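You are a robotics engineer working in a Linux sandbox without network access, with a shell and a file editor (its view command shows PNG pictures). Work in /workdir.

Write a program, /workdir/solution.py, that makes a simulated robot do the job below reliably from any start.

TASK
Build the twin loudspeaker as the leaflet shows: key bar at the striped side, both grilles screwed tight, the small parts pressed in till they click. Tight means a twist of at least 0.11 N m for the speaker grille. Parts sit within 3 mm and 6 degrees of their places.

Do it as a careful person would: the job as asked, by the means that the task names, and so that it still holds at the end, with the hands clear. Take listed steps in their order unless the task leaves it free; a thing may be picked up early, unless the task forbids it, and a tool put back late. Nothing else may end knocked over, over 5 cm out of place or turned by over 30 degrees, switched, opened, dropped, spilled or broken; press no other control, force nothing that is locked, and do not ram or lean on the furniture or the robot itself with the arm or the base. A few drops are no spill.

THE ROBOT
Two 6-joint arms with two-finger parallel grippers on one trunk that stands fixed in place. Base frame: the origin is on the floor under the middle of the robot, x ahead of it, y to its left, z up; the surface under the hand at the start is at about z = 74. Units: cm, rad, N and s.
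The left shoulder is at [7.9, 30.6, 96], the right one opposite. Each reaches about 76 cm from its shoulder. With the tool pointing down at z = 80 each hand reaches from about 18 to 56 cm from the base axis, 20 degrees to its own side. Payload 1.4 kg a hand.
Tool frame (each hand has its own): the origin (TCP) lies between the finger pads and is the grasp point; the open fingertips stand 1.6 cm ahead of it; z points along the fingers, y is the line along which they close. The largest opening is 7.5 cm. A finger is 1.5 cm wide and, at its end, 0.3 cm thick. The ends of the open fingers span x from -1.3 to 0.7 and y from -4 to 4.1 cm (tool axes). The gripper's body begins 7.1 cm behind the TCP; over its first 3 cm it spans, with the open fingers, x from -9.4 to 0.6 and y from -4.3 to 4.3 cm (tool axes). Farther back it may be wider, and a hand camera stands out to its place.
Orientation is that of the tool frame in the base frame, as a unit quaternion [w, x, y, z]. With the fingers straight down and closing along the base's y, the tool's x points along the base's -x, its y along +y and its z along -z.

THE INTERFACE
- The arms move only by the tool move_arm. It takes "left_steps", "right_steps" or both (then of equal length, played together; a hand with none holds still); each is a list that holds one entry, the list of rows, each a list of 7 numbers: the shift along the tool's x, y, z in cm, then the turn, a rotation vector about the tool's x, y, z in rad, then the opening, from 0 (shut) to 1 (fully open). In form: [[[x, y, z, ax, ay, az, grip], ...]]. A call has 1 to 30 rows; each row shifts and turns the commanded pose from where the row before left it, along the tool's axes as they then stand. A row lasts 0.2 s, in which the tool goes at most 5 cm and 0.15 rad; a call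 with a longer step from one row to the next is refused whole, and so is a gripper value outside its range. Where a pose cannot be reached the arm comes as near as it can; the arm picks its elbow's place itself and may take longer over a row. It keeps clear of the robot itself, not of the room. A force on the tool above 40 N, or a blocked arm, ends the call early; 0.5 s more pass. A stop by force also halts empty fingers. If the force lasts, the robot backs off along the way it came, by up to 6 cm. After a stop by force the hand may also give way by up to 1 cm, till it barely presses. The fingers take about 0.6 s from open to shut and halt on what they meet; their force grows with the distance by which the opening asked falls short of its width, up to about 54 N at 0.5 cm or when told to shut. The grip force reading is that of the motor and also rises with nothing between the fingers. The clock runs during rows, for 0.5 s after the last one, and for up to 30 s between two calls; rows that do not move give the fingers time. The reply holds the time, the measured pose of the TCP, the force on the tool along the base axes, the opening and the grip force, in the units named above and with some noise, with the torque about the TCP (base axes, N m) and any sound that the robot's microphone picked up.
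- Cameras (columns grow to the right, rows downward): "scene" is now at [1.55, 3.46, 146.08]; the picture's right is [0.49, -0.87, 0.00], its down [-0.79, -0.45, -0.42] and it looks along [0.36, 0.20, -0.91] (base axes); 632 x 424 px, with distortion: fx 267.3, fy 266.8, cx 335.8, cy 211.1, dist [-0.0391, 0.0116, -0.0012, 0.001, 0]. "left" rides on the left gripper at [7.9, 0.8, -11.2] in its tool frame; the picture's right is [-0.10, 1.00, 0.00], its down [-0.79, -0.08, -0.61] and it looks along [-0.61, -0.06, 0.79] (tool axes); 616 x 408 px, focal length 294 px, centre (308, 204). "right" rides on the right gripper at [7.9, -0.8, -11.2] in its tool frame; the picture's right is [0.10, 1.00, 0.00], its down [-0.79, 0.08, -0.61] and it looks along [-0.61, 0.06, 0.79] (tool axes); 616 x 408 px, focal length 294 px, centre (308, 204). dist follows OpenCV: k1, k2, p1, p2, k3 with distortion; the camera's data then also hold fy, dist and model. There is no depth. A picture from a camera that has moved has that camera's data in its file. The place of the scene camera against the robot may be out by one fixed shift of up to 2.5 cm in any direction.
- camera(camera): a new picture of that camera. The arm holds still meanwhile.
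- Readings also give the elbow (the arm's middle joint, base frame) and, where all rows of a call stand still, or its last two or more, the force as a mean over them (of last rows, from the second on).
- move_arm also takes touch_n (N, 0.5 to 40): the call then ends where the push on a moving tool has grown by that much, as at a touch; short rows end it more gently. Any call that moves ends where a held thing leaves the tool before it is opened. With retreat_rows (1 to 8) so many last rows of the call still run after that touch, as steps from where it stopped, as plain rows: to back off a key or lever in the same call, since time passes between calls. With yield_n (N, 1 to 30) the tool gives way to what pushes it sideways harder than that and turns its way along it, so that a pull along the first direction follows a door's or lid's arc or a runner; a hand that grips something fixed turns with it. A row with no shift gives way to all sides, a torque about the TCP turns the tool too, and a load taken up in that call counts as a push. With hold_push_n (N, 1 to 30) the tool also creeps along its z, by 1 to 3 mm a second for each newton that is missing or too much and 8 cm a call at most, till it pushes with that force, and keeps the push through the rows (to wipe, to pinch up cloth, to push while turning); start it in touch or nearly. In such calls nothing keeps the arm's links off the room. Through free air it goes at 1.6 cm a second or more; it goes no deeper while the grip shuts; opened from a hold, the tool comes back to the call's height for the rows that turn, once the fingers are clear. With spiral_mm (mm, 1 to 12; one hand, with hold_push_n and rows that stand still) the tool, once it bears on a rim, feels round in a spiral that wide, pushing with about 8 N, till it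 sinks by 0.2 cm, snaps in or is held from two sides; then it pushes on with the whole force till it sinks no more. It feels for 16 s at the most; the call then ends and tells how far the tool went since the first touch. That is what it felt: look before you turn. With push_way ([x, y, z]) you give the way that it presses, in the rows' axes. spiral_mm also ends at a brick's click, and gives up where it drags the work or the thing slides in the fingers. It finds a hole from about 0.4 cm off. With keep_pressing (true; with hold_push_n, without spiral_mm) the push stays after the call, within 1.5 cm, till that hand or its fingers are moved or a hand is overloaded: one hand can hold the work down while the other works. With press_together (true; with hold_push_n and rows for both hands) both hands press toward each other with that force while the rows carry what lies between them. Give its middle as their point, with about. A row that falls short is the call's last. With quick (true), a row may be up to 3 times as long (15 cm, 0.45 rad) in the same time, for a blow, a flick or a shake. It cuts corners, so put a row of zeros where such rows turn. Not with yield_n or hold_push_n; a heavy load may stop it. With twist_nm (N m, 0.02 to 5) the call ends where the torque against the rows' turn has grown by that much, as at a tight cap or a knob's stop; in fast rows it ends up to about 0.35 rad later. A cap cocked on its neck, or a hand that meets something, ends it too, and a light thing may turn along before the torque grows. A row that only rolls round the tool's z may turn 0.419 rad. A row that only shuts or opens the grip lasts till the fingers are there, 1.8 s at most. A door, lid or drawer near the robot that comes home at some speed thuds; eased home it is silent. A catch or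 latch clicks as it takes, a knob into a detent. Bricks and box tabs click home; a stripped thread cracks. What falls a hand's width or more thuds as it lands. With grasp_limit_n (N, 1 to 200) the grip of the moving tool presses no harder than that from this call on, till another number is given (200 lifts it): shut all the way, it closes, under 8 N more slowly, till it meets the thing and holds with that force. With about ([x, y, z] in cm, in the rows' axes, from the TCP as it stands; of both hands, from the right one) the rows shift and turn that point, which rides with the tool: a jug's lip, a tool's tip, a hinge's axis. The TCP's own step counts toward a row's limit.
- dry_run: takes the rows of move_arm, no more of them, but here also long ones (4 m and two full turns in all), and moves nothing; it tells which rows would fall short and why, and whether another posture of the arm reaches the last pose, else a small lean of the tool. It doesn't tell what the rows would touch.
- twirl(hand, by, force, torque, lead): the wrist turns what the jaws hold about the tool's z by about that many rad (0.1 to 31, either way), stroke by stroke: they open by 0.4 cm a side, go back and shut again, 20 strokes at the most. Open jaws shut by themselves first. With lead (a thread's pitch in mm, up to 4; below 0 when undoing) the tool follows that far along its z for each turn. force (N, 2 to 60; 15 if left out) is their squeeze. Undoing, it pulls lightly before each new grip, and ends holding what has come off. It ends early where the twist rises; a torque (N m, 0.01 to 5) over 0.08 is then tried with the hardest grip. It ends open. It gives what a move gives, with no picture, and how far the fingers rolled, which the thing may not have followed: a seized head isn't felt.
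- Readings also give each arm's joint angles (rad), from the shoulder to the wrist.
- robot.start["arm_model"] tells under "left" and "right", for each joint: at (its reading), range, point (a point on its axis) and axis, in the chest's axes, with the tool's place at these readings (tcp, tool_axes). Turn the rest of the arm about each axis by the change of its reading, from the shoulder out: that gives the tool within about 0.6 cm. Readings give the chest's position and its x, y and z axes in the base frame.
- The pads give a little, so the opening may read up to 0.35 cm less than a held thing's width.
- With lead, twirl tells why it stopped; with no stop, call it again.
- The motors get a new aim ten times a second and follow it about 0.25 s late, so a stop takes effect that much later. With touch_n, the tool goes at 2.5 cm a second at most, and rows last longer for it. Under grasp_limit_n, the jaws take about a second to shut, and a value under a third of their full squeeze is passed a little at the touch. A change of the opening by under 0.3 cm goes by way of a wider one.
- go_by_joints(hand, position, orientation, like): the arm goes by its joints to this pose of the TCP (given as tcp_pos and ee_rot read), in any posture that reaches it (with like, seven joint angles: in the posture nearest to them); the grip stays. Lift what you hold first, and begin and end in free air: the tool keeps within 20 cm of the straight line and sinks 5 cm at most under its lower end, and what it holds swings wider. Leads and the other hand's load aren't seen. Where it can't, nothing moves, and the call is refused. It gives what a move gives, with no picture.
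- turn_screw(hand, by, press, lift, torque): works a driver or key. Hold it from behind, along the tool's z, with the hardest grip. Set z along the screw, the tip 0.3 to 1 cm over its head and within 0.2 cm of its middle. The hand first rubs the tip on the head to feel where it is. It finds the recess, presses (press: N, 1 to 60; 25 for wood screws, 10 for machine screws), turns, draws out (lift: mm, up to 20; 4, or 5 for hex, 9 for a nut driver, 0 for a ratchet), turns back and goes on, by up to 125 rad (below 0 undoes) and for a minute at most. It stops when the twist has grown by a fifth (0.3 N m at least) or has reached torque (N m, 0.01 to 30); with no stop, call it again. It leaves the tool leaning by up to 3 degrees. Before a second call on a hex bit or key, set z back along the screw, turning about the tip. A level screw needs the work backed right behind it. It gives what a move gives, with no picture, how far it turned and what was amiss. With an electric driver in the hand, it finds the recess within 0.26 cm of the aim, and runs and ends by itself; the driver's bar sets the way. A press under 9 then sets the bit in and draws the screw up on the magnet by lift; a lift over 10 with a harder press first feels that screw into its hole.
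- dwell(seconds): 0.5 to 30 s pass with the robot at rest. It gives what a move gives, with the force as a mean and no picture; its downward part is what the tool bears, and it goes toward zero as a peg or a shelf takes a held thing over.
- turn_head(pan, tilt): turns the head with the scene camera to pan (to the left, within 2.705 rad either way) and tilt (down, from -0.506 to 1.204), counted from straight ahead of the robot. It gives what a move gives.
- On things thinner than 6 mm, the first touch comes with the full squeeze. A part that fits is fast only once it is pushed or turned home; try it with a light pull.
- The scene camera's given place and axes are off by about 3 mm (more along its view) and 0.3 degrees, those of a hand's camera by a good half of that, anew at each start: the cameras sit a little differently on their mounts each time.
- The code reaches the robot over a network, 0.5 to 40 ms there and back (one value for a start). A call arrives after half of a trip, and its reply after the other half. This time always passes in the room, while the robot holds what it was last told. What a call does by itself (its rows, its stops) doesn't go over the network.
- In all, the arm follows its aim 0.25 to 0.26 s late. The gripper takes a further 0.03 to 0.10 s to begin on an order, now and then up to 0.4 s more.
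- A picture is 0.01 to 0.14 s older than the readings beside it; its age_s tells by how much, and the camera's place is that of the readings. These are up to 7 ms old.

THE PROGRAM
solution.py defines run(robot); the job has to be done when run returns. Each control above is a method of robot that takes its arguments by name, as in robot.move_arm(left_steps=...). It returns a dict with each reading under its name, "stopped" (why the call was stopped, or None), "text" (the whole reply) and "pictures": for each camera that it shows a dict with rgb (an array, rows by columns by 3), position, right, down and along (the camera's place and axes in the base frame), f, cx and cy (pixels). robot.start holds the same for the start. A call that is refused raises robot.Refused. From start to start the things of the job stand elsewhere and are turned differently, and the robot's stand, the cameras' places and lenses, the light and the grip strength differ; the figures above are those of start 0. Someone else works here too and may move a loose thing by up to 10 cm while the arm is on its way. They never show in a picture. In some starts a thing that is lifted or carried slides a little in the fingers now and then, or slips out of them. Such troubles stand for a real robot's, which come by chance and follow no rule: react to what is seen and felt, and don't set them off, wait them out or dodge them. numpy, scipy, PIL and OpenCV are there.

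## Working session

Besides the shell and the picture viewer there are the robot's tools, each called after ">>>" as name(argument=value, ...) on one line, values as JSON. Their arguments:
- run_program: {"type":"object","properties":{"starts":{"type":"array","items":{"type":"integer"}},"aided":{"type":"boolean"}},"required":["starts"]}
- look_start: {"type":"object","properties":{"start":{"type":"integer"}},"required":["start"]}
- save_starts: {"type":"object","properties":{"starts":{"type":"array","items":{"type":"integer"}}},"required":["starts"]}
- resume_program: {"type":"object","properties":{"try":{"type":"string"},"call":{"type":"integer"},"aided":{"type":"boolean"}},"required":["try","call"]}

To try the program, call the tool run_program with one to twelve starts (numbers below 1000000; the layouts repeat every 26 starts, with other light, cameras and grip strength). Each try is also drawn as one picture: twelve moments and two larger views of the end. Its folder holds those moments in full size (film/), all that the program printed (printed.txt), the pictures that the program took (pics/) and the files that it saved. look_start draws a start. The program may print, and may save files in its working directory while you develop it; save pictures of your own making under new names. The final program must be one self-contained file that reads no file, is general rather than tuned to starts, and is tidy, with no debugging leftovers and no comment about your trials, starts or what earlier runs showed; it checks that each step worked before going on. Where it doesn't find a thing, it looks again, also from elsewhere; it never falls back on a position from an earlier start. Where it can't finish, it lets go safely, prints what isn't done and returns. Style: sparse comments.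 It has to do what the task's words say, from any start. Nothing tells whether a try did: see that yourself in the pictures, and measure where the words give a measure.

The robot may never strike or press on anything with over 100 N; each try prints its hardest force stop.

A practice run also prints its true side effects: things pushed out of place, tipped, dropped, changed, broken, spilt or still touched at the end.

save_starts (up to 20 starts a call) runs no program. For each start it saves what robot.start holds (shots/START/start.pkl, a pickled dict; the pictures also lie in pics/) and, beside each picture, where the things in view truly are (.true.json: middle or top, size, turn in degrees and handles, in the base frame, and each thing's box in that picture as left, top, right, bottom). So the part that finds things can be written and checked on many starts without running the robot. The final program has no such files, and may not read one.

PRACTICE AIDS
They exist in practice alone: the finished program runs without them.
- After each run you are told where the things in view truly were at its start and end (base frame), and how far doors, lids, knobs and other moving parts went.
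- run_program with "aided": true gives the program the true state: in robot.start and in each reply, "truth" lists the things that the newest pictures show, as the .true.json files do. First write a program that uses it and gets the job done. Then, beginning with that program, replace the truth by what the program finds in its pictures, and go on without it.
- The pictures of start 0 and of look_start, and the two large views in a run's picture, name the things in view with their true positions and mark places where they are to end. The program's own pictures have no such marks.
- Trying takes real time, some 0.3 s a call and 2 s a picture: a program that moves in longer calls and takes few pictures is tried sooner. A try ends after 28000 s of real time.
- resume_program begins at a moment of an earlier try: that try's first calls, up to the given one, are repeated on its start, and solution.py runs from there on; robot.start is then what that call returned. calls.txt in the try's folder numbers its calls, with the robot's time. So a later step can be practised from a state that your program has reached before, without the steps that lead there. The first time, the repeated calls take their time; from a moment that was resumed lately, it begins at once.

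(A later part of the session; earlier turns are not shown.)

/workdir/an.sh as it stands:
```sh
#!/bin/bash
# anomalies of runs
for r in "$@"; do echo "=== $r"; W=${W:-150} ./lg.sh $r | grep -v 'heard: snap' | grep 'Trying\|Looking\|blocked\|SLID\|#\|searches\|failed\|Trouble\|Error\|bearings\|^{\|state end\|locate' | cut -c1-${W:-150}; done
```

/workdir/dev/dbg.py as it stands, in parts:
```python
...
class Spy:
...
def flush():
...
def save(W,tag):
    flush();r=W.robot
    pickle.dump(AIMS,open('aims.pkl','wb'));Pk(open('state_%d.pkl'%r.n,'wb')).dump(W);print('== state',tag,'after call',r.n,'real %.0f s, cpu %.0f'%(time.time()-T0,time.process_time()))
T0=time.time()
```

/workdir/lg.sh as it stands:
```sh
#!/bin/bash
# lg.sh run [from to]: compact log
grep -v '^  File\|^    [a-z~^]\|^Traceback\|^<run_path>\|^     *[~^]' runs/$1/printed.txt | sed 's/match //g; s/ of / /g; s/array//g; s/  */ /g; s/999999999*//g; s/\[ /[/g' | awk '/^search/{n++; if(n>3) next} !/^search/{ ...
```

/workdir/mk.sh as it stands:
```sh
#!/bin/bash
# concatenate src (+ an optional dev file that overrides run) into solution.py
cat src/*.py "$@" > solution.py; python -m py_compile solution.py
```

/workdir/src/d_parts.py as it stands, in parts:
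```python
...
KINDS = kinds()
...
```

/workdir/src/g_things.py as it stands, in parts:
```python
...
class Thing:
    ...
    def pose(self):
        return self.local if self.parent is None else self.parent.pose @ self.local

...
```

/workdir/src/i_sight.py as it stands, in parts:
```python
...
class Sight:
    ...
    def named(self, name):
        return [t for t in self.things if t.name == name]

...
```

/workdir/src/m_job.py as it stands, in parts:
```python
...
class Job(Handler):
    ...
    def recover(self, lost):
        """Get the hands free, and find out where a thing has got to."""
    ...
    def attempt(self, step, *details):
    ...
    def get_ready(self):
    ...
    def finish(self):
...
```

View /workdir/v/a.png

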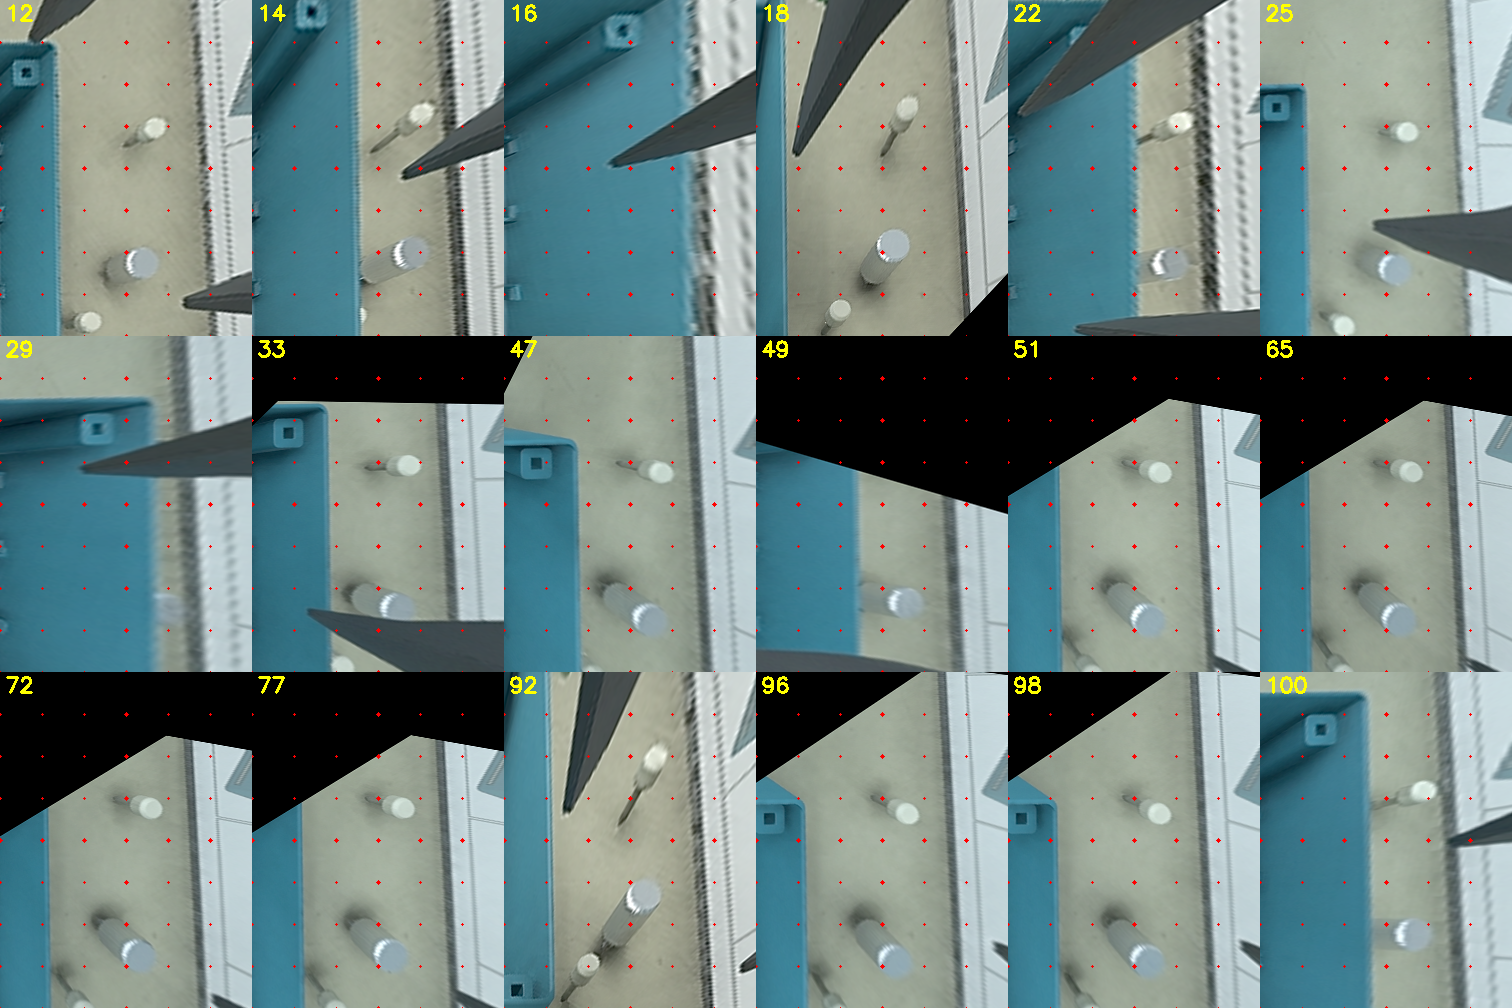

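```bash
cd /workdir && cat > dev/t2.py <<'EOF'
class Cap(Exception): pass
def run(robot):
    robot=Spy(robot);W=Job(robot)
    _f=globals()['flush']
    def capped():
        _f()
        if time.time()-T0>2350 and not getattr(W,'capped',0): W.capped=1;raise Cap()
    globals()['flush']=capped
    try:
        W.get_ready();print(W.things)
        print({k:len(W.named(k))-K.count for k,K in KINDS.items() if len(W.named(k))!=K.count},[(t,round(np.degrees(t.pose.tilt))) for t in W.things if t.pose.tilt>.1]);save(W,'inspected')
        W.attempt(W.bring_case);save(W,'case')
        for seat in W.plan:
            try: W.attempt(W.fit,seat);save(W,seat.name)
            except Trouble:
                traceback.print_exc();save(W,'failed '+seat.name)
                if seat.name in('amplifier','baffle'): raise
                W.recover(None)
        W.finish();save(W,'end')
    except Exception: traceback.print_exc();save(W,'failed')
    flush()
EOF
./mk.sh dev/dbg.py dev/t2.py
```

```text
(no output)
```

>>> run_program(starts=[27,30,35,39])

```text
start 27: the program ran to its end; ended at 2021 s after 1429 calls; force stops 0; side effects: twin grille1 is still touched; picture: runs/036_start27/film.png
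truly, at the start (base frame, cm): speaker case middle [62.1, -3.2, 76.5], turned -93.0 degrees; battery pack middle [59.1, 14.6, 74.9], turned 146.0 degrees; amplifier board middle [47.7, 43.1, 74.7], turned -156.0 degrees; damping pad middle [65.0, 40.6, 75.0], turned 171.0 degrees; damping pad middle [53.7, 33.3, 75.0], turned 26.0 degrees; baffle plate middle [42.1, 17.2, 74.7], turned 66.0 degrees; speaker driver middle [71.5, -44.2, 75.5], turned 152.0 degrees; speaker driver middle [44.1, -13.2, 75.5], turned 178.0 degrees; radio module middle [32.5, -8.2, 74.7], turned 39.0 degrees; push rivet middle [45.6, -7.9, 75.0], turned 22.0 degrees; push rivet middle [63.7, -44.5, 75.0], turned -142.0 degrees; push rivet middle [39.1, -33.4, 75.0], turned 111.0 degrees; push rivet middle [37.1, -28.6, 75.0], turned -88.0 degrees; speaker grille middle [46.5, -40.6, 74.6], turned -85.0 degrees; speaker grille middle [33.6, -45.6, 74.6], turned 101.0 degrees; tweeter middle [49.5, -22.6, 75.1], turned 80.0 degrees
truly, at the end (base frame, cm): speaker case middle [34.3, 15.4, 76.5], turned -94.0 degrees; battery pack middle [33.3, 20.4, 75.5], turned 86.0 degrees; amplifier board middle [32.6, 10.8, 75.6], turned -94.0 degrees; damping pad middle [37.8, 10.2, 75.6], turned 86.0 degrees; baffle plate middle [34.3, 15.5, 79.1], turned -94.0 degrees; speaker driver middle [36.4, 47.4, 75.5], turned -68.0 degrees; radio module middle [33.3, 12.9, 75.9], turned 85.0 degrees; push rivet middle [39.4, 25.0, 78.6], turned 59.0 degrees; push rivet middle [29.2, 5.9, 78.6], turned -74.0 degrees; push rivet middle [38.0, 5.2, 78.6], turned 148.0 degrees; push rivet middle [30.7, 25.6, 78.6], turned 30.0 degrees; speaker grille middle [35.9, 21.8, 79.6], turned -168.0 degrees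; speaker grille middle [35.0, 9.0, 79.9], turned 125.0 degrees; tweeter middle [49.5, -22.6, 75.1], turned 80.0 degrees; red button middle [42.9, 0.5, 74.8], turned 135.0 degrees; white button middle [38.3, -1.8, 74.8], turned -179.0 degrees
1 0.06 0.09 0.19 0.18 0.26 0.35 0.45] 5.77 1387
  turned 559 True
   hosts [match 0.82 of 311, match 0.85 of 453] [1, 5]  seated? [match 0.86 of 92, match 0.86 of 91] [0, 0] [array([-0. ,  0.2, -3.4, -0.1, -0.1, -0. ]), array([-0. ,  0.2, -3.4, -0.1, -0. ,  0. ])] 1392
== state grille after call 1392 real 2292 s, cpu 227
fit grille at 33.9, -45.3 right pitch 10 cost 0.3 short 0.0
  grip miss [-0.62 -0.15  0.43]  width 5.79 of 5.9 22.0 1401
   hosts [match 0.81 of 253, match 0.76 of 286] [2, 2]   held match 0.73 of 76 1 [0.35 0.   1.78] [-0.12  0.22 82.74] 1405
   hosts [match 0.80 of 268, match 0.80 of 232] [2, 1]   held match 0.83 of 76 0 [0.35 0.   1.77] [-0.31 -0.25 83.  ] 1410
   hosts [match 0.77 of 256, match 0.79 of 257] [2, 2]   held match 0.76 of 77 5 [0.34 0.   1.76] [ 0.13 -1.33 82.69] 1419
  aligned [-0.36 -0.47  3.42] [ 0.48 -0.35  0.42] 1423
  lowered [-0.47 -0.58 -0.74] [ 0.42 -0.3   0.41] to -1.5 1424
  bore 3 [-0.7  -0.7  -1.07] [-2.6 -3.7  3.4] 1425
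  stroke 60 [0.11 0.06 0.06] 5.79 1428
Traceback (most recent call last):
  File "solution.py", line 2994, in run
    try: W.attempt(W.fit,seat);save(W,seat.name)
         ~~~~~~~~~^^^^^^^^^^^^
  File "solution.py", line 2740, in attempt
    return step(*details)
  File "solution.py", line 2828, in fit
    self.insert(arm, place, seat)
    ~~~~~~~~~~~^^^^^^^^^^^^^^^^^^
  File "solution.py", line 2438, in insert
    thing.turned = self.stroke(arm, thing, 1, most=9)[0]
                   ~~~~~~~~~~~^^^^^^^^^^^^^^^^^^^^^^^
  File "solution.py", line 2591, in stroke
    self.let_go(arm, TURN_OPENING, self.named("baffle")[0])
    ~~~~~~~~~~~^^^^^^^^^^^^^^^^^^^^^^^^^^^^^^^^^^^^^^^^^^^^
  File "solution.py", line 2247, in let_go
    arm.set_grip(opening, 3)
    ~~~~~~~~~~~~^^^^^^^^^^^^
  File "solution.py", line 1108, in set_grip
    return self.send([[0.0] * 6 + [self.grip]] * rest, **options)
           ~~~~~~~~~^^^^^^^^^^^^^^^^^^^^^^^^^^^^^^^^^^^^^^^^^^^^^
  File "solution.py", line 989, in send
    self.note(self.robot.move_arm(**{self.side + "_steps": [rows]}, **options))
              ~~~~~~~~~~~~~~~~~~~^^^^^^^^^^^^^^^^^^^^^^^^^^^^^^^^^^^^^^^^^^^^^
  File "solution.py", line 2910, in g
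    flush();s.n+=1;r=f(**kw)
    ~~~~~^^
  File "solution.py", line 2987, in capped
    if time.time()-T0>2350 and not getattr(W,'capped',0): W.capped=1;raise Cap()
                                                                     ^^^^^^^^^^^
<run_path>.Cap
== state failed after call 1429 real 2353 s, cpu 229

start 30: the program ran to its end; ended at 1877 s after 1105 calls; force stops 0; side effects: none; picture: runs/036_start30/film.png
truly, at the start (base frame, cm): speaker case middle [54.5, 14.0, 76.5], turned 98.0 degrees; battery pack middle [70.8, 52.0, 74.9], turned -24.0 degrees; amplifier board middle [34.8, 60.5, 74.7], turned -75.0 degrees; damping pad middle [53.8, 67.7, 75.0], turned -171.0 degrees; damping pad middle [64.8, 35.5, 75.0], turned -56.0 degrees; baffle plate middle [45.3, 40.7, 74.7], turned -17.0 degrees; speaker driver middle [28.0, -9.6, 75.5], turned 24.0 degrees; speaker driver middle [28.1, 9.9, 75.5], turned -101.0 degrees; radio module middle [73.7, -4.4, 74.7], turned 28.0 degrees; push rivet middle [44.6, 13.0, 75.0], turned -139.0 degrees; push rivet middle [43.0, 18.0, 75.0], turned 21.0 degrees; push rivet middle [61.5, -0.7, 75.0], turned 177.0 degrees; push rivet middle [54.9, -36.1, 75.0], turned -1.0 degrees; speaker grille middle [41.0, -24.0, 74.6], turned 87.0 degrees; speaker grille middle [50.9, -25.5, 74.6], turned -40.0 degrees; tweeter middle [70.7, -18.4, 75.1], turned 7.0 degrees
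truly, at the end (base frame, cm): speaker case middle [30.2, 1.9, 76.5], turned 98.0 degrees; baffle plate middle [30.2, 1.9, 79.1], turned 98.0 degrees; push rivet middle [35.9, -7.3, 78.6], turned -169.0 degrees; push rivet middle [27.2, -8.5, 78.6], turned -22.0 degrees; push rivet middle [33.2, 12.3, 78.6], turned -42.0 degrees; push rivet middle [24.4, 11.1, 78.6], turned 71.0 degrees; speaker grille middle [29.8, -4.6, 79.6], turned -54.0 degrees; speaker grille middle [28.1, 8.1, 79.6], turned -166.0 degrees; tweeter middle [70.7, -18.4, 75.1], turned 7.0 degrees; bass tube middle [30.7, 2.0, 77.8], turned -69.0 degrees; red button middle [38.3, 13.1, 74.8], turned 38.0 degrees; white button middle [41.6, -5.2, 74.8], turned 63.0 degrees; yellow button middle [46.3, -12.6, 74.8], turned 54.0 degrees; volume knob middle [34.3, -13.8, 75.1], turned 2.0 degrees; pin holder middle [54.0, -10.0, 74.6], turned -90.0 degrees
 cost 1.0 short 0.2
  grip miss [-0.29  0.46 -0.12]  width 2.52 of 2.7 22.8 1034
   hosts [match 0.80 of 197, match 0.87 of 252] [1, 6]   held match 0.68 of 101 3 [1.15 0.02 4.17] [ 1.15 -0.79 36.3 ] 1038
   hosts [match 0.80 of 211, match 0.86 of 216] [1, 4]   held match 0.66 of 92 1 [1.15 0.02 4.17] [ 0.29 -0.11 33.41] 1047
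  aligned [ 0.01  0.14 29.83] [ 0.29  0.02 -2.38] 1047
  lowered [ 0.5   0.35 21.35] [-0.08  0.26 -2.4 ] to 20.5 1048
  down [ 0.31 -0.42  1.67] [-0.21  0.23 -0.38] 1050
  #1051 move_arm heard: snap
  bore 3 [-0.06 -0.65  1.12] [-1.2 -1.7  2.6] 1051
  #1052 move_arm heard: pop
   hosts [match 0.80 of 209, match 0.85 of 302] [1, 4]  seated? [match 0.86 of 85, match 0.86 of 85] [1, 1] [array([ 0.8, -1.1,  1.2, -1.3, -0.5, -0. ]), array([ 0.7, -1.1,  1.2, -1.4, -0.3,  0. ])] 1056
  pressed 2 [0.7  1.86 1.27] [-1.3 -1.4  1.2] 1060
  #1061 move_arm heard: snap
  pressed 7 [ 0.6   1.43 -0.48] [-1.6 -1.5  6.2] 1061
   hosts [match 0.79 of 224, match 0.86 of 286] [1, 5]  seated? [match 0.85 of 71, match 0.85 of 86] [0, 1] [array([-0.3, -0.3,  0.2, -1. ,  1. ,  0. ]), array([ 0.1,  0.1,  0.2, -0.2,  0.2, -0. ])] 1064
== state tube after call 1064 real 2243 s, cpu 294
search ['tweeter'] [45.  42.  74.8] 4.56
search ['tweeter'] [36.  39.  74.8] 2.64
search ['tweeter'] [57.  39.  74.8] 2.36
search ['tweeter'] [39.  -3.  74.8] 1.71
Traceback (most recent call last):
  File "solution.py", line 2994, in run
    try: W.attempt(W.fit,seat);save(W,seat.name)
         ~~~~~~~~~^^^^^^^^^^^^
  File "solution.py", line 2740, in attempt
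    return step(*details)
  File "solution.py", line 2826, in fit
    arm, place = self.fetch(seat)
                 ~~~~~~~~~~^^^^^^
  File "solution.py", line 2799, in fetch
    self.search([seat.name])
    ~~~~~~~~~~~^^^^^^^^^^^^^
  File "solution.py", line 2682, in search
    self.sweep_table(names, least)
    ~~~~~~~~~~~~~~~~^^^^^^^^^^^^^^
  File "solution.py", line 2660, in sweep_table
    view = self.look_at(point, 26, eyes)
  File "solution.py", line 1716, in look_at
    return best[1].view()
           ~~~~~~~~~~~~^^
  File "solution.py", line 2923, in _v
    flush();v=_view(self,pic);VIEWS.append((self.robot.n,v,self.belief));return v
    ~~~~~^^
  File "solution.py", line 2987, in capped
    if time.time()-T0>2350 and not getattr(W,'capped',0): W.capped=1;raise Cap()
                                                                     ^^^^^^^^^^^
<run_path>.Cap
== state failed after call 1105 real 2352 s, cpu 328

start 35: the program ran to its end; ended at 1295 s after 702 calls; force stops 0; side effects: none; picture: runs/036_start35/film.png
truly, at the start (base frame, cm): speaker case middle [57.0, 14.8, 76.5], turned 0.0 degrees; battery pack middle [68.4, 47.3, 74.9], turned -63.0 degrees; amplifier board middle [47.3, 51.7, 74.7], turned 67.0 degrees; damping pad middle [65.3, 57.4, 75.0], turned -124.0 degrees; damping pad middle [29.9, 55.0, 75.0], turned 13.0 degrees; baffle plate middle [42.3, 33.2, 74.7], turned 33.0 degrees; speaker driver middle [35.2, 3.6, 75.5], turned -30.0 degrees; speaker driver middle [77.1, -8.5, 75.5], turned -32.0 degrees; radio module middle [46.5, -11.0, 74.9], turned -66.0 degrees; push rivet middle [41.2, -3.6, 75.0], turned -141.0 degrees; push rivet middle [26.1, -1.0, 75.0], turned 35.0 degrees; push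 rivet middle [27.8, -26.9, 75.0], turned -50.0 degrees; push rivet middle [42.7, 6.8, 75.0], turned -14.0 degrees; speaker grille middle [36.1, -17.1, 74.6], turned 172.0 degrees; speaker grille middle [39.4, -35.5, 74.6], turned -167.0 degrees; tweeter middle [65.6, -1.2, 75.1], turned 82.0 degrees
truly, at the end (base frame, cm): speaker case middle [35.8, 14.2, 76.5], turned 15.0 degrees; amplifier board middle [40.9, 14.1, 75.6], turned 15.0 degrees; damping pad middle [39.7, 19.1, 75.6], turned -165.0 degrees; baffle plate middle [35.8, 14.2, 79.1], turned 15.0 degrees; speaker driver middle [29.3, 13.7, 78.1], turned -24.0 degrees; speaker driver middle [77.1, -8.5, 75.5], turned -32.0 degrees; push rivet middle [27.4, 7.4, 78.6], turned -146.0 degrees; push rivet middle [25.1, 15.8, 78.6], turned 55.0 degrees; push rivet middle [46.5, 12.5, 78.6], turned 1.0 degrees; push rivet middle [44.2, 21.0, 78.6], turned 4.0 degrees; speaker grille middle [36.1, -17.1, 74.6], turned 172.0 degrees; speaker grille middle [39.4, -35.5, 74.6], turned -167.0 degrees; tweeter middle [65.6, -1.2, 75.1], turned 82.0 degrees; bass tube middle [55.6, -24.6, 75.7], turned -71.0 degrees; red button middle [63.5, 29.2, 74.8], turned 122.0 degrees; yellow button middle [35.9, -23.5, 74.8], turned 105.0 degrees
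 ,  0.8,  3.8,  0.2, -0.6,  0. ]), array([-1. ,  0.9,  3.8,  0.4, -0.6, -0. ])] 671
  pressed 2 [-2.06  1.06  0.7 ] [ 2.5 -1.1  4.1] 676
  #677 move_arm heard: snap
  pressed 7 [-1.92  1.06 -0.05] [-1.2  0.   7.2] 677
   hosts [match 0.83 of 152, match 0.82 of 161] [0, 1]  seated? [match 0.75 of 51, match 0.75 of 51] [0, 1] [array([-1.5,  1. ,  3.3,  0.1, -0.4,  0. ]), array([-1.7,  1.2,  3.5,  0.2, -0.1, -0. ])] 680
== state rivet after call 680 real 1340 s, cpu 276
fit driver at 35.4, 3.4 left pitch 10 cost 0.4 short 0.3
  grip miss [-0.27  0.73  0.17]  width 4.29 of 4.4 22.2 687
   hosts [match 0.73 of 270, match 0.59 of 342] [1, 1]   held match 0.63 of 82 0 [ 0.45 -0.    3.93] [0.04 0.03 6.93] 691
   hosts [match 0.72 of 258, match 0.64 of 344] [1, 1]   held match 0.55 of 73 0 [ 0.45 -0.    3.93] [0.14 0.03 6.53] 695
  aligned [ 0.39 -0.61  6.42] [ 0.13 -0.   -0.48] 695
  lowered [ 0.88 -1.    5.92] [ 0.12 -0.02 -0.42] to 1.6325262087440464 696
  bore 3 [ 0.93 -1.12  5.99] [ 0.6 -0.3  4. ] 697
   hosts [match 0.71 of 268, match 0.61 of 420] [0, 1]  seated? [match 0.74 of 128, match 0.74 of 128] [0, 0] [array([ 0.6, -0.2, -0.1,  0. , -1. ,  0. ]), array([ 0.1, -0.2, -0. , -0. , -0.2,  0. ])] 702
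== state driver after call 702 real 1380 s, cpu 278
Traceback (most recent call last):
  File "solution.py", line 2994, in run
    try: W.attempt(W.fit,seat);save(W,seat.name)
         ~~~~~~~~~^^^^^^^^^^^^
  File "solution.py", line 2740, in attempt
    return step(*details)
  File "solution.py", line 2826, in fit
    arm, place = self.fetch(seat)
                 ~~~~~~~~~~^^^^^^
  File "solution.py", line 2811, in fetch
    self.make_room(thing)
    ~~~~~~~~~~~~~~^^^^^^^
  File "solution.py", line 2783, in make_room
    spot, count = thing.centre, len(neighbours())
                                    ~~~~~~~~~~^^
  File "solution.py", line 2780, in neighbours
    return sorted((t for t in self.things if t.name in SMALL and t.parent is None and norm(t.centre - spot) < 10),
  File "solution.py", line 2780, in <genexpr>
    return sorted((t for t in self.things if t.name in SMALL and t.parent is None and norm(t.centre - spot) < 10),
                                                                                                      ^^^^
NameError: cannot access free variable 'spot' where it is not associated with a value in enclosing scope
== state failed after call 702 real 1381 s, cpu 279

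start 39: the program ran to its end; ended at 1962 s after 1336 calls; force stops 0; side effects: none; picture: runs/036_start39/film.png
truly, at the start (base frame, cm): speaker case middle [55.6, 7.7, 76.5], turned -64.0 degrees; battery pack middle [57.3, 45.6, 74.9], turned -87.0 degrees; amplifier board middle [46.1, 44.7, 74.7], turned -96.0 degrees; damping pad middle [47.6, 53.1, 75.0], turned 104.0 degrees; damping pad middle [67.2, 26.5, 75.0], turned -163.0 degrees; baffle plate middle [36.8, 24.5, 74.7], turned 99.0 degrees; speaker driver middle [35.9, -35.9, 75.5], turned -89.0 degrees; speaker driver middle [78.1, -35.3, 75.5], turned 87.0 degrees; radio module middle [44.0, -36.0, 74.7], turned 76.0 degrees; push rivet middle [32.9, -7.9, 75.0], turned -5.0 degrees; push rivet middle [51.7, -16.6, 75.0], turned -161.0 degrees; push rivet middle [54.5, -43.4, 75.0], turned -120.0 degrees; push rivet middle [43.5, -18.4, 75.0], turned -93.0 degrees; speaker grille middle [34.4, -17.8, 74.6], turned -100.0 degrees; speaker grille middle [50.5, -37.0, 74.6], turned -76.0 degrees; tweeter middle [59.5, -42.7, 75.1], turned -126.0 degrees
truly, at the end (base frame, cm): speaker case middle [40.1, 19.8, 76.5], turned -34.0 degrees; battery pack middle [35.2, 21.5, 75.9], turned -34.0 degrees; damping pad middle [50.5, 31.6, 75.0], turned 180.0 degrees; baffle plate middle [40.0, 19.9, 79.1], turned -35.0 degrees; speaker driver middle [78.1, -35.3, 75.5], turned 87.0 degrees; push rivet middle [34.4, 29.0, 78.6], turned 51.0 degrees; push rivet middle [50.7, 17.8, 78.6], turned -82.0 degrees; push rivet middle [45.8, 10.6, 78.6], turned -39.0 degrees; push rivet middle [29.4, 21.8, 78.6], turned -36.0 degrees; speaker grille middle [35.5, 24.5, 79.6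], turned 129.0 degrees; speaker grille middle [46.0, 17.2, 79.9], turned 3.0 degrees; tweeter middle [59.5, -42.7, 75.1], turned -126.0 degrees; bass tube middle [40.3, -25.5, 75.7], turned -38.0 degrees; red button middle [50.5, -12.2, 74.8], turned 16.0 degrees; white button middle [37.9, 7.7, 74.8], turned 66.0 degrees; yellow button middle [40.1, 2.1, 74.8], turned 68.0 degrees
36.7 right pitch 10 [34. -4. 74.] tilt 0
  grip miss [-0.24 -0.51  0.08]  width 5.78 of 5.9 21.4 1288
   held match 0.78 of 76 0 [ 0.21 -0.    1.83] [ 0.27  0.31 51.68] 1292
  set down [ 1.02  0.1  -0.29] [-0.02  0.    0.1 ]
fit grille at 34.1, -3.9 left pitch 10 cost 0.3 short 0.0
  grip miss [ 0.96  1.18 -0.36]  width 5.79 of 5.9 21.1 1311
   hosts [match 0.82 of 143, match 0.91 of 162] [1, 4]   held match 0.57 of 81 1 [ 0.48 -0.    2.03] [ 0.81  0.88 84.24] 1315
   hosts [match 0.79 of 150, match 0.91 of 151] [4, 4]   held match 0.64 of 81 0 [ 0.48 -0.01  2.02] [-0.37  0.4  86.92] 1321
   hosts [match 0.77 of 161, match 0.92 of 158] [5, 3]   held match 0.77 of 81 0 [ 0.48 -0.01  2.02] [-0.02  0.5  86.57] 1324
  aligned [-0.47  0.18  3.77] [-0.18 -0.16  1.84] 1326
  lowered [ 0.09  0.08 -0.99] [-0.14 -0.02  1.85] to -1.5 1327
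  bore 3 [-0.09  0.22 -1.36] [-1.   0.2  3.7] 1328
  stroke 7 [0.04] 5.79 1329
   hosts [match 0.66 of 342, match 0.89 of 348] [2, 4]Traceback (most recent call last):
  File "solution.py", line 2994, in run
    try: W.attempt(W.fit,seat);save(W,seat.name)
         ~~~~~~~~~^^^^^^^^^^^^
  File "solution.py", line 2740, in attempt
    return step(*details)
  File "solution.py", line 2829, in fit
    self.make_fast(arm, thing, seat)
    ~~~~~~~~~~~~~~^^^^^^^^^^^^^^^^^^
  File "solution.py", line 2447, in make_fast
    arm = self.screw(thing, seat)
  File "solution.py", line 2602, in screw
    self.grasp(thing, grip, 13 if thing.turned < THREAD + 1.2 and not stalls else 19)
    ~~~~~~~~~~^^^^^^^^^^^^^^^^^^^^^^^^^^^^^^^^^^^^^^^^^^^^^^^^^^^^^^^^^^^^^^^^^^^^^^^
  File "solution.py", line 2199, in grasp
    self.move_to(arm, high)
    ~~~~~~~~~~~~^^^^^^^^^^^
  File "solution.py", line 2170, in move_to
    if path is None or not arm.lead(path, speed=speed):
                           ~~~~~~~~^^^^^^^^^^^^^^^^^^^
  File "solution.py", line 1040, in lead
    return self.play(aims, **options)
           ~~~~~~~~~^^^^^^^^^^^^^^^^^
  File "solution.py", line 2927, in _p
    flush();ok=_play(self,path,*a,**k);AIMS.append((self.robot.n,self.side,ok,self.aim.copy(),self.q.copy(),self.bias.copy(),self.force.copy(),np.array(self.reply[self.side+'_ft_torque'])));return ok
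    ~~~~~^^
  File "solution.py", line 2987, in capped
    if time.time()-T0>2350 and not getattr(W,'capped',0): W.capped=1;raise Cap()
                                                                     ^^^^^^^^^^^
<run_path>.Cap
== state failed after call 1336 real 2350 s, cpu 196
```

```bash
cd /workdir; W=170 ./an.sh 036_start27 036_start30 036_start35 036_start39; for r in 27 30 35 39; do echo == $r; grep '^== state\|^shift\|^case to' runs/036_start$r/printed.txt | cut -c1-110 | sed 's/== state//; s/after call//' | tr '\n' ';' ; echo; done
```

```text
=== 036_start27
bearings True 0 41
{} [(knob at 66.9, -37.6, 91)]
 SLID 0.11 657 held 0.80 668 31 [0.64 3.73 3.15] [-4.42 2.59 -88.4 ] 122
Looking for the case again.
 SLID 0.40 36 held 0.68 37 3 [0.66 -0. 1.83] [2.78 0.77 -150.22] 201
 hosts [0.74 386] [3] locate 0.90 81 [5.01 3.67 0.82] [-0.88 24.15 176.95] 237
 hosts [0.82 374] [1] locate 0.86 76 [4.97 3.48 1.01] [-0.67 24.71 177.5 ] 239
 hosts [0.83 458] [1] locate 0.93 77 [4.97 3.49 1. ] [-0.54 24.83 177.56] 241
Trying again: the pad sits askew.
 blocked [0.75 0.54 2.47] [0.9 0.25 -0.14] 367
 blocked [0.29 0.22 1.82] [0.75 0.14 0.3 ] 376
 blocked [3.27 -0.12 11.91] [0.39 0.61 -0.08] 465
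 blocked [3.24 -0.17 11.87] [0.34 0.71 0.59] 475
 #772 move_arm stopped in row 8 (right hand): the held thing left the tool; the commanded pose is now the measured one
Looking for the driver again.
   (+3 searches)
 #801 move_arm stopped in row 8 (right hand): the held thing left the tool; the commanded pose is now the measured one
Looking for the driver again.
Trying again: no way to fit the driver.
Trying again: no way to fit the driver.
Trying again: no way to fit the driver.
Trying again: no way to fit the driver.
Trying again: no way to fit the driver.
Trying again: no way to fit the driver.
== state failed driver after call 1262 real 1985 s, cpu 218
== state failed after call 1429 real 2353 s, cpu 229
=== 036_start30
bearings True 2 39
   (+10 searches)
{'tweeter': -1} []
Looking for the radio again.
 blocked [-2.13 2.23 11.83] [0.39 0.39 -1.8 ] 597
Looking for the rivet again.
 #1052 move_arm heard: pop
   (+1 searches)
== state failed after call 1105 real 2352 s, cpu 328
=== 036_start35
bearings True 0 38
{} [(grille at 36.8, -17.2, 171), (radio at 46.6, -11.2, 39)]
Looking for the case again.
 hosts [0.76 373] [1] locate 0.88 79 [5.27 3.91 0.38] [3.13 -1.18 0.22] 170
 hosts [0.73 538] [6] locate 0.90 64 [5.08 3.87 0.7 ] [3.68 -0.99 0.29] 172
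 hosts [0.70 435] [2] locate 0.80 65 [5.09 3.82 0.7 ] [2.32 -1. 0.2 ] 174
Looking for the radio again.
   (+25 searches)
 blocked [-0.13 0.49 1.33] [0.39 0.09 0.17] 445
NameError: cannot access free variable 'spot' where it is not associated with a value in enclosing scope
== state failed after call 702 real 1381 s, cpu 279
=== 036_start39
bearings True 0 45
{} []
Trying again: the pad has shifted in the fingers.
Trying again: the pad has shifted in the fingers.
Trying again: the pad has shifted in the fingers.
Trying again: the pad has shifted in the fingers.
Trying again: the pad has shifted in the fingers.
Trying again: the pad has shifted in the fingers.
Trying again: the pad has shifted in the fingers.
Trying again: the pad has shifted in the fingers.
Trying again: the pad has shifted in the fingers.
== state failed pad after call 436 real 754 s, cpu 120
 blocked [-1.33 0.6 6.96] [0.08 0.28 0.3 ] 509
 blocked [0.14 0.19 2.09] [0.27 -0.45 -0.03] 571
 blocked [2.4 -0.41 12.73] [0.05 -0.66 0.12] 775
 SLID 0.28 53 held 0.64 48 3 [0.64 -0.01 2.58] [0.22 -0.64 57.93] 809
 hosts [0.82 300, 0.74 406] [5, 1] locate 0.78 128 [-6.3 1.25 -1.51] [0.51 0.44 128.06] 895
 hosts [0.81 242, 0.75 480] [1, 7] locate 0.87 128 [-6.36 1.23 -1.4 ] [0.4 0.53 128.05] 897
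 hosts [0.77 325, 0.64 389] [3, 2] locate 0.79 128 [-6.36 1.23 -1.4 ] [0.45 0.47 128.06] 899
Trying again: the driver sits askew.
 hosts [0.82 298, 0.73 408] [1, 2] locate 0.76 128 [-6.33 1.19 -1.52] [-0.11 2.29 128. ] 923
 hosts [0.82 239, 0.75 471] [1, 6] locate 0.85 128 [-6.37 1.18 -1.43] [-0.3 2.18 128. ] 925
 hosts [0.79 294, 0.63 394] [2, 2] locate 0.83 128 [-6.37 1.18 -1.42] [-0.26 2.12 128. ] 927
Trying again: the driver sits askew.
 hosts [0.85 295, 0.72 414] [1, 6] locate 0.70 127 [-6.53 1.07 -1.65] [2.56 8.53 110.55] 951
 hosts [0.79 292, 0.63 392] [0, 4] locate 0.78 128 [-6.6 1.05 -1.5 ] [2.55 8.26 110.56] 953
 hosts [0.81 236, 0.76 481] [3, 6] locate 0.80 128 [-6.6 1.05 -1.51] [2.56 8.32 110.56] 955
Trying again: the driver sits askew.
 hosts [0.84 296, 0.73 411] [3, 5] locate 0.69 127 [-6.54 1.07 -1.67] [1.12 8.52 93.31] 984
 hosts [0.77 293, 0.62 401] [0, 3] locate 0.78 128 [-6.62 1.05 -1.51] [1.22 8.24 93.33] 986
 hosts [0.82 235, 0.77 479] [3, 4] locate 0.82 128 [-6.62 1.05 -1.5 ] [1.24 8.25 93.33] 988
Trying again: the driver sits askew.
 hosts [0.84 248, 0.82 283] [1, 1] SLID 0.58 81 held 0.75 80 4 [0.62 0.02 4.61] [2.16 3.45 41.38] 1004
 hosts [0.82 299, 0.73 411] [3, 2] locate 0.79 128 [-6.32 1.21 -1.52] [-0.8 1.07 76.18] 1030
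 hosts [0.82 239, 0.75 466] [1, 1] locate 0.85 128 [-6.36 1.2 -1.42] [-0.96 0.93 76.18] 1032
 hosts [0.77 325, 0.64 392] [1, 0] locate 0.81 128 [-6.36 1.19 -1.41] [-0.94 0.89 76.18] 1034
Trying again: the driver sits askew.
 hosts [0.82 295, 0.73 401] [1, 4] locate 0.72 127 [-6.55 1.05 -1.65] [-0.71 8.32 75.98] 1058
 hosts [0.80 289, 0.63 399] [0, 2] locate 0.76 128 [-6.62 1.02 -1.49] [-0.69 8.06 75.99] 1060
 hosts [0.81 235, 0.77 479] [2, 3] locate 0.82 128 [-6.62 1.03 -1.5 ] [-0.62 8.04 75.99] 1062
Trying again: the driver sits askew.
 hosts [0.84 293, 0.74 400] [3, 1] locate 0.70 127 [-6.65 1. -1.43] [-1.96 8.02 58.69] 1089
 hosts [0.81 241, 0.76 483] [1, 5] locate 0.81 127 [-6.61 1.01 -1.49] [-1.99 7.84 58.69] 1091
 hosts [0.82 294, 0.63 381] [0, 3] locate 0.77 128 [-6.6 1.02 -1.5 ] [-1.94 7.69 58.7 ] 1093
Trying again: the driver sits askew.
 hosts [0.83 298, 0.74 411] [3, 3] locate 0.70 127 [-6.57 1.07 -1.66] [-2.45 7.59 41.38] 1118
 hosts [0.82 237, 0.74 491] [1, 3] locate 0.81 128 [-6.64 1.05 -1.51] [-2.52 7.31 41.37] 1120
 hosts [0.80 293, 0.64 383] [1, 2] locate 0.78 128 [-6.63 1.05 -1.51] [-2.44 7.22 41.38] 1122
Trying again: the driver sits askew.
== state failed driver after call 1122 real 1903 s, cpu 181
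== state failed after call 1336 real 2350 s, cpu 196
== 27
 inspected  108 real 250 s, cpu 51;case to [34. 16. 74.] -92.49151315826381 [baffle at 42.3, 17.5] cost 13.8;shift baffle at 42.3, 17.5 left pitch 10 [48.53 18.   74.  ] tilt 0;shift case at 62.0, -2.6 right pitch 33 [34. 16. 74.] tilt 0; case  164 real 367 s, cpu 66; pad  188 real 394 s, cpu 67;shift pad at 64.6, 41.3 left pitch 33 [38. 54. 74.] tilt 0; pad  282 real 508 s, cpu 80; battery  306 real 536 s, cpu 81; amplifier  337 real 577 s, cpu 83; radio  408 real 670 s, cpu 87; baffle  438 real 715 s, cpu 91; rivet  502 real 799 s, cpu 96;shift rivet at 37.2, -28.2 right pitch 10 [32. -4. 74.] tilt 0; rivet  561 real 889 s, cpu 105; rivet  611 real 952 s, cpu 107;shift rivet at 63.9, -43.9 right pitch 26 [ 44. -50.  74.] tilt 0; rivet  692 real 1039 s, cpu 111;shift driver at 44.1, -12.7 right pitch 10 [32. -4. 74.] tilt 0; driver  738 real 1100 s, cpu 116;shift driver at 71.7, -43.5 right pitch 46 [ 42. -54.  74.] tilt 0;shift driver at 38.3, -52.2 right pitch 10 [32. -4. 77.] tilt 180;shift driver at 31.9, -3.9 left pitch 10 [48. 32. 77.] tilt 180;shift driver at 48.1, 32.1 left pitch 10 [42. 40. 77.] tilt 180;shift driver at 42.1, 40.0 left pitch 10 [48. 32. 77.] tilt 180;shift driver at 47.9, 31.9 left pitch 10 [40. 38. 77.] tilt 180;shift driver at 40.0, 37.8 left pitch 10 [48. 32. 77.] tilt 180;shift driver at 47.8, 32.0 left pitch 10 [40. 38. 77.] tilt 180;shift driver at 40.1, 37.9 left pitch 10 [48. 32. 77.] tilt 180;shift driver at 47.9, 31.9 left pitch 10 [40. 38. 77.] tilt 180;shift driver at 40.0, 37.9 left pitch 10 [48. 32. 77.] tilt 180;shift driver at 47.9, 32.0 left pitch 10 [40. 38. 77.] tilt 180;shift driver at 40.1, 37.9 left pitch 10 [48. 32. 77.] tilt 180;shift driver at 47.9, 32.1 left pitch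 10 [40. 38. 77.] tilt 180;shift driver at 40.0, 38.0 left pitch 10 [48. 32. 77.] tilt 180;shift driver at 48.2, 31.9 left pitch 10 [42. 40. 77.] tilt 180;shift driver at 42.0, 40.0 left pitch 10 [48. 32. 77.] tilt 180;shift driver at 48.3, 32.0 left pitch 10 [42. 40. 77.] tilt 180;shift driver at 41.9, 40.0 left pitch 10 [36. 48. 77.] tilt 180;shift driver at 36.0, 48.0 left pitch 10 [36. 38. 77.] tilt 180;shift driver at 36.1, 37.9 left pitch 10 [46. 38. 77.] tilt 180;shift driver at 45.9, 38.0 left pitch 10 [36. 38. 77.] tilt 180;shift driver at 36.0, 37.9 left pitch 10 [46. 38. 77.] tilt 180;shift driver at 46.0, 38.0 left pitch 10 [36. 38. 77.] tilt 180;shift driver at 35.9, 38.0 left pitch 10 [36. 48. 77.] tilt 180; failed driver  1262 real 1985 s, cpu 218;shift grille at 46.7, -40.2 right pitch 10 [32. -4. 74.] tilt 0; grille  1392 real 2292 s, cpu 227; failed  1429 real 2353 s, cpu 229;
== 30
 inspected  161 real 460 s, cpu 158;case to [30.  2. 74.] 96.97107508128397 [driver at 28.2, 10.1, driver at 27.9, -9.4] cost 7.6;shift driver at 28.2, 10.1 left pitch 10 [36. 24. 74.] tilt 0;shift driver at 27.9, -9.4 right pitch 10 [ 36. -34.  74.] tilt 0;shift case at 54.5, 13.9 left pitch 10 [30.  2. 74.] tilt 0; case  223 real 538 s, cpu 165;shift pad at 65.2, 35.3 left pitch 33 [48. 26. 74.] tilt 0; pad  268 real 600 s, cpu 174;shift pad at 54.6, 67.8 left pitch 40 [48. 26. 74.] tilt 0; pad  316 real 663 s, cpu 180;shift battery at 71.6, 51.8 left pitch 54 [48. 26. 74.] tilt 0; battery  364 real 739 s, cpu 192; amplifier  389 real 777 s, cpu 194;shift radio at 73.6, -4.7 right pitch 56 [44.  4. 74.] tilt 0; radio  473 real 909 s, cpu 205;shift baffle at 45.5, 40.3 left pitch 10 [45.49 40.14 74.  ] tilt 0; baffle  527 real 1003 s, cpu 219; rivet  569 real 1058 s, cpu 222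; rivet  620 real 1127 s, cpu 224; rivet  665 real 1189 s, cpu 227;shift rivet at 61.4, -0.9 right pitch 33 [46. 16. 74.] tilt 0;shift rivet at 63.3, -7.6 left pitch 52 [48.   24.62 74.68] tilt 90; rivet  742 real 1401 s, cpu 271; driver  768 real 1439 s, cpu 273; driver  792 real 1488 s, cpu 275; grille  898 real 1845 s, cpu 283; grille  1026 real 2179 s, cpu 292; tube  1064 real 2243 s, cpu 294; failed  1105 real 2352 s, cpu 328;
== 35
 inspected  71 real 191 s, cpu 55;case to [36. 14. 74.] 15.00111345335941 [] cost 7.6;shift case at 57.2, 14.6 left pitch 10 [36. 14. 74.] tilt 0; case  100 real 245 s, cpu 63; pad  124 real 278 s, cpu 65;shift pad at 65.7, 57.4 left pitch 52 [36. 46. 74.] tilt 0; pad  174 real 347 s, cpu 71; battery  212 real 391 s, cpu 76; amplifier  236 real 421 s, cpu 77;shift radio at 46.5, -11.5 right pitch 33 [32.3  -8.51 74.39] tilt 40; radio  465 real 1022 s, cpu 256; baffle  496 real 1075 s, cpu 262; rivet  528 real 1125 s, cpu 266; rivet  572 real 1181 s, cpu 269; rivet  611 real 1233 s, cpu 272;shift rivet at 27.9, -27.1 right pitch 10 [30. -6. 74.] tilt 0; rivet  680 real 1340 s, cpu 276; driver  702 real 1380 s, cpu 278; failed  702 real 1381 s, cpu 279;
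== 39
 inspected  89 real 268 s, cpu 84;case to [40. 20. 74.] -33.97614496483334 [baffle at 37.0, 25.0] cost 14.3;shift baffle at 37.0, 25.0 left pitch 10 [34.53 46.   74.  ] tilt 0;shift case at 55.4, 8.1 left pitch 10 [40. 20. 74.] tilt 0; case  132 real 342 s, cpu 95; pad  183 real 414 s, cpu 101;shift pad at 66.7, 27.1 left pitch 33 [50. 32. 74.] tilt 0; failed pad  436 real 754 s, cpu 120; battery  482 real 826 s, cpu 122; amplifier  522 real 874 s, cpu 124;shift radio at 44.0, -35.7 right pitch 10 [32.  0. 74.] tilt 0; radio  589 real 972 s, cpu 130; baffle  619 real 1022 s, cpu 134; rivet  656 real 1072 s, cpu 137;shift rivet at 43.4, -18.1 right pitch 10 [34. -4. 74.] tilt 0; rivet  713 real 1160 s, cpu 143;shift rivet at 51.6, -16.2 right pitch 10 [34. -4. 74.] tilt 0; rivet  795 real 1270 s, cpu 149;shift rivet at 54.5, -43.0 right pitch 10 [34. -4. 74.] tilt 0; rivet  849 real 1369 s, cpu 152;shift driver at 35.9, -35.7 right pitch 10 [34. -4. 74.] tilt 0; failed driver  1122 real 1903 s, cpu 181; driver  1145 real 1940 s, cpu 183; grille  1278 real 2271 s, cpu 192;shift grille at 50.5, -36.7 right pitch 10 [34. -4. 74.] tilt 0; failed  1336 real 2350 s, cpu 196;
```

```bash
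cd /workdir && W=190 ./lg.sh 036_start39 8 50; echo ...; W=190 ./lg.sh 036_start39 | grep -n 'state failed pad' ; W=190 ./lg.sh 036_start39 | awk '/state failed pad/{p=1} p{print; n++} n>14{exit}'
```

```text
 held 0.77 634 0 [0.3 -3.79 2.17] [-0.4 0.09 -90.33] 103
 set down [-0.1 -0.32 -0.04] [0.05 -0.05 -0.02]
shift case at 55.4, 8.1 left pitch 10 [40. 20. 74.] tilt 0
 grip miss [0.5 0.25 0.47] width 0.26 0.25 54.9 119
 held 0.63 271 1 [0.72 5.65 4.52] [-0.2 -0.06 -34.53] 125
 set down [-1.66 0.53 -0.66] [0.21 0.24 -0.05]
== state case after call 132 real 342 s, cpu 95
fit pad at 47.1, 53.6 left pitch 10 cost 0.9 short 0.0
 grip miss [-0.65 0.25 0.39] width 4.94 5.0 20.4 139
 hosts [0.71 496] [2] held 0.77 63 4 [0.31 0.03 2.29] [-2.82 -0.1 -33.8 ] 143
 hosts [0.62 242] [1] held 0.00 24 0 [0.31 0.03 2.29] [-0.35 0.27 -33.97] 147
 hosts [0.62 242] [0] held 0.00 24 0 [0.31 0.03 2.29] [-0.36 0.28 -33.96] 148
Trying again: the pad has shifted in the fingers.
 148
 held 0.69 64 3 [0.31 0.03 2.31] [0.02 0.65 179.34] 153
 set down [-1.42 -0.12 0.35] [-0.14 0.58 -0.05]
fit pad at 49.9, 32.0 left pitch -0 cost 0.8 short 0.0
 grip miss [-0.02 0.08 0.58] width 4.94 5.0 21.4 167
 hosts [0.69 474] [2] held 0.56 62 1 [0.08 -0. 2.21] [-2. 0.86 -33.55] 172
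 hosts [0.66 217] [2] held 0.39 24 0 [0.08 -0.01 2.2 ] [0.03 0.42 -33.99] 175
 aligned [0.83 0.22 11.59] [0.13 0.4 0.12] 175
 lowered [0.62 -0.05 2.59] [0.13 0.79 0.11] to 1.5000000000000002 176
 down [0.44 -0.08 1.34] [0.16 0.86 0.11] 177
 bore 3 [0.18 -0.5 1.2 ] [2.4 -0.2 2.8] 178
 hosts [0.70 326] [1] seated? [0.87 40, 0.86 40] [0, 0] [([0.4, 0.5, 0.6, 0.5, 1.3, -0.4]), ([0.6, 0.4, 0.6, -0. , 0.1, 0.3])] 183
== state pad after call 183 real 414 s, cpu 101
shift pad at 66.7, 27.1 left pitch 33 [50. 32. 74.] tilt 0
 grip miss [0.8 0.09 1.04] width 2.33 2.4 20.8 191
 held 0.46 35 6 [0.74 0.02 1.75] [0.14 -1.95 -0.21] 195
 set down [0.04 -0.51 -0.12] [-0.06 -0.15 0.03]
fit pad at 50.1, 31.9 left pitch 10 cost 0.6 short 0.0
 grip miss [0.64 0.72 0.55] width 4.92 5.0 21.0 210
 hosts [0.70 507] [0] held 0.74 62 11 [0.26 0. 2.41] [1.58 3.22 146.15] 215
 hosts [0.68 260] [1] held 0.00 24 0 [0.26 0. 2.41] [0.12 0.3 145.91] 218
 hosts [0.69 260] [0] held 0.00 24 0 [0.26 0. 2.41] [0.1 0.3 145.9] 219
Trying again: the pad has shifted in the fingers.
 219
 held 0.76 63 2 [0.26 0.01 2.42] [-0.42 0.26 -0.55] 224
 set down [1.14 1.27 -0.35] [0.34 -0.01 0.05]
fit pad at 50.1, 32.1 left pitch 10 cost 0.6 short 0.0
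 grip miss [0.66 1.24 0.3 ] width 4.92 5.0 21.0 240
 hosts [0.71 503] [1] held 0.68 62 3 [0.2 -0.02 2.43] [0.91 2.84 146.42] 245
 hosts [0.66 257] [0] held 0.05 24 0 [0.2 -0.02 2.43] [0.08 0.01 145.97] 250
...
108:== state failed pad after call 436 real 754 s, cpu 120
== state failed pad after call 436 real 754 s, cpu 120
 held 0.73 63 2 [0.24 0.01 2.38] [-0.51 0.06 -0.49] 441
 set down [0.64 0.74 -0.11] [0.2 0.22 0.12]
fit battery at 56.9, 46.0 left pitch 0 cost 1.0 short 0.0
 grip miss [-0.86 0.28 0.23] width 3.66 3.7 22.3 464
 hosts [0.76 315] [3] held 0.65 89 2 [0.18 -0.01 1.73] [0.08 0.22 146.65] 469
 hosts [0.72 312] [6] held 0.60 91 0 [0.18 -0.01 1.72] [-0.42 -0.04 146.05] 474
 aligned [-0.12 0.7 9.95] [-0.1 -0.3 -0.05] 474
 lowered [-1.08 0.27 5.36] [-0.21 -0. -0.02] to 0.5000000000000004 475
 down [-1.09 0.04 1.6 ] [-0.05 0.31 0.19] 476
 bore 3 [-1.14 -0.12 1.86] [-1.4 1.3 3.7] 477
 hosts [0.76 343] [1] seated? [0.57 138, 0.51 138] [1, 4] [([-0.8, -0.6, 2.5, -0.3, 3.4, -0.5]), ([1.3, -0.7, 0.6, 0.2, 0.4, -0.5])] 482
== state battery after call 482 real 826 s, cpu 122
fit amplifier at 45.5, 44.9 left pitch 0 cost 0.8 short 0.0
 grip miss [0.09 0.67 0.14] width 2.15 2.2 22.0 492
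```

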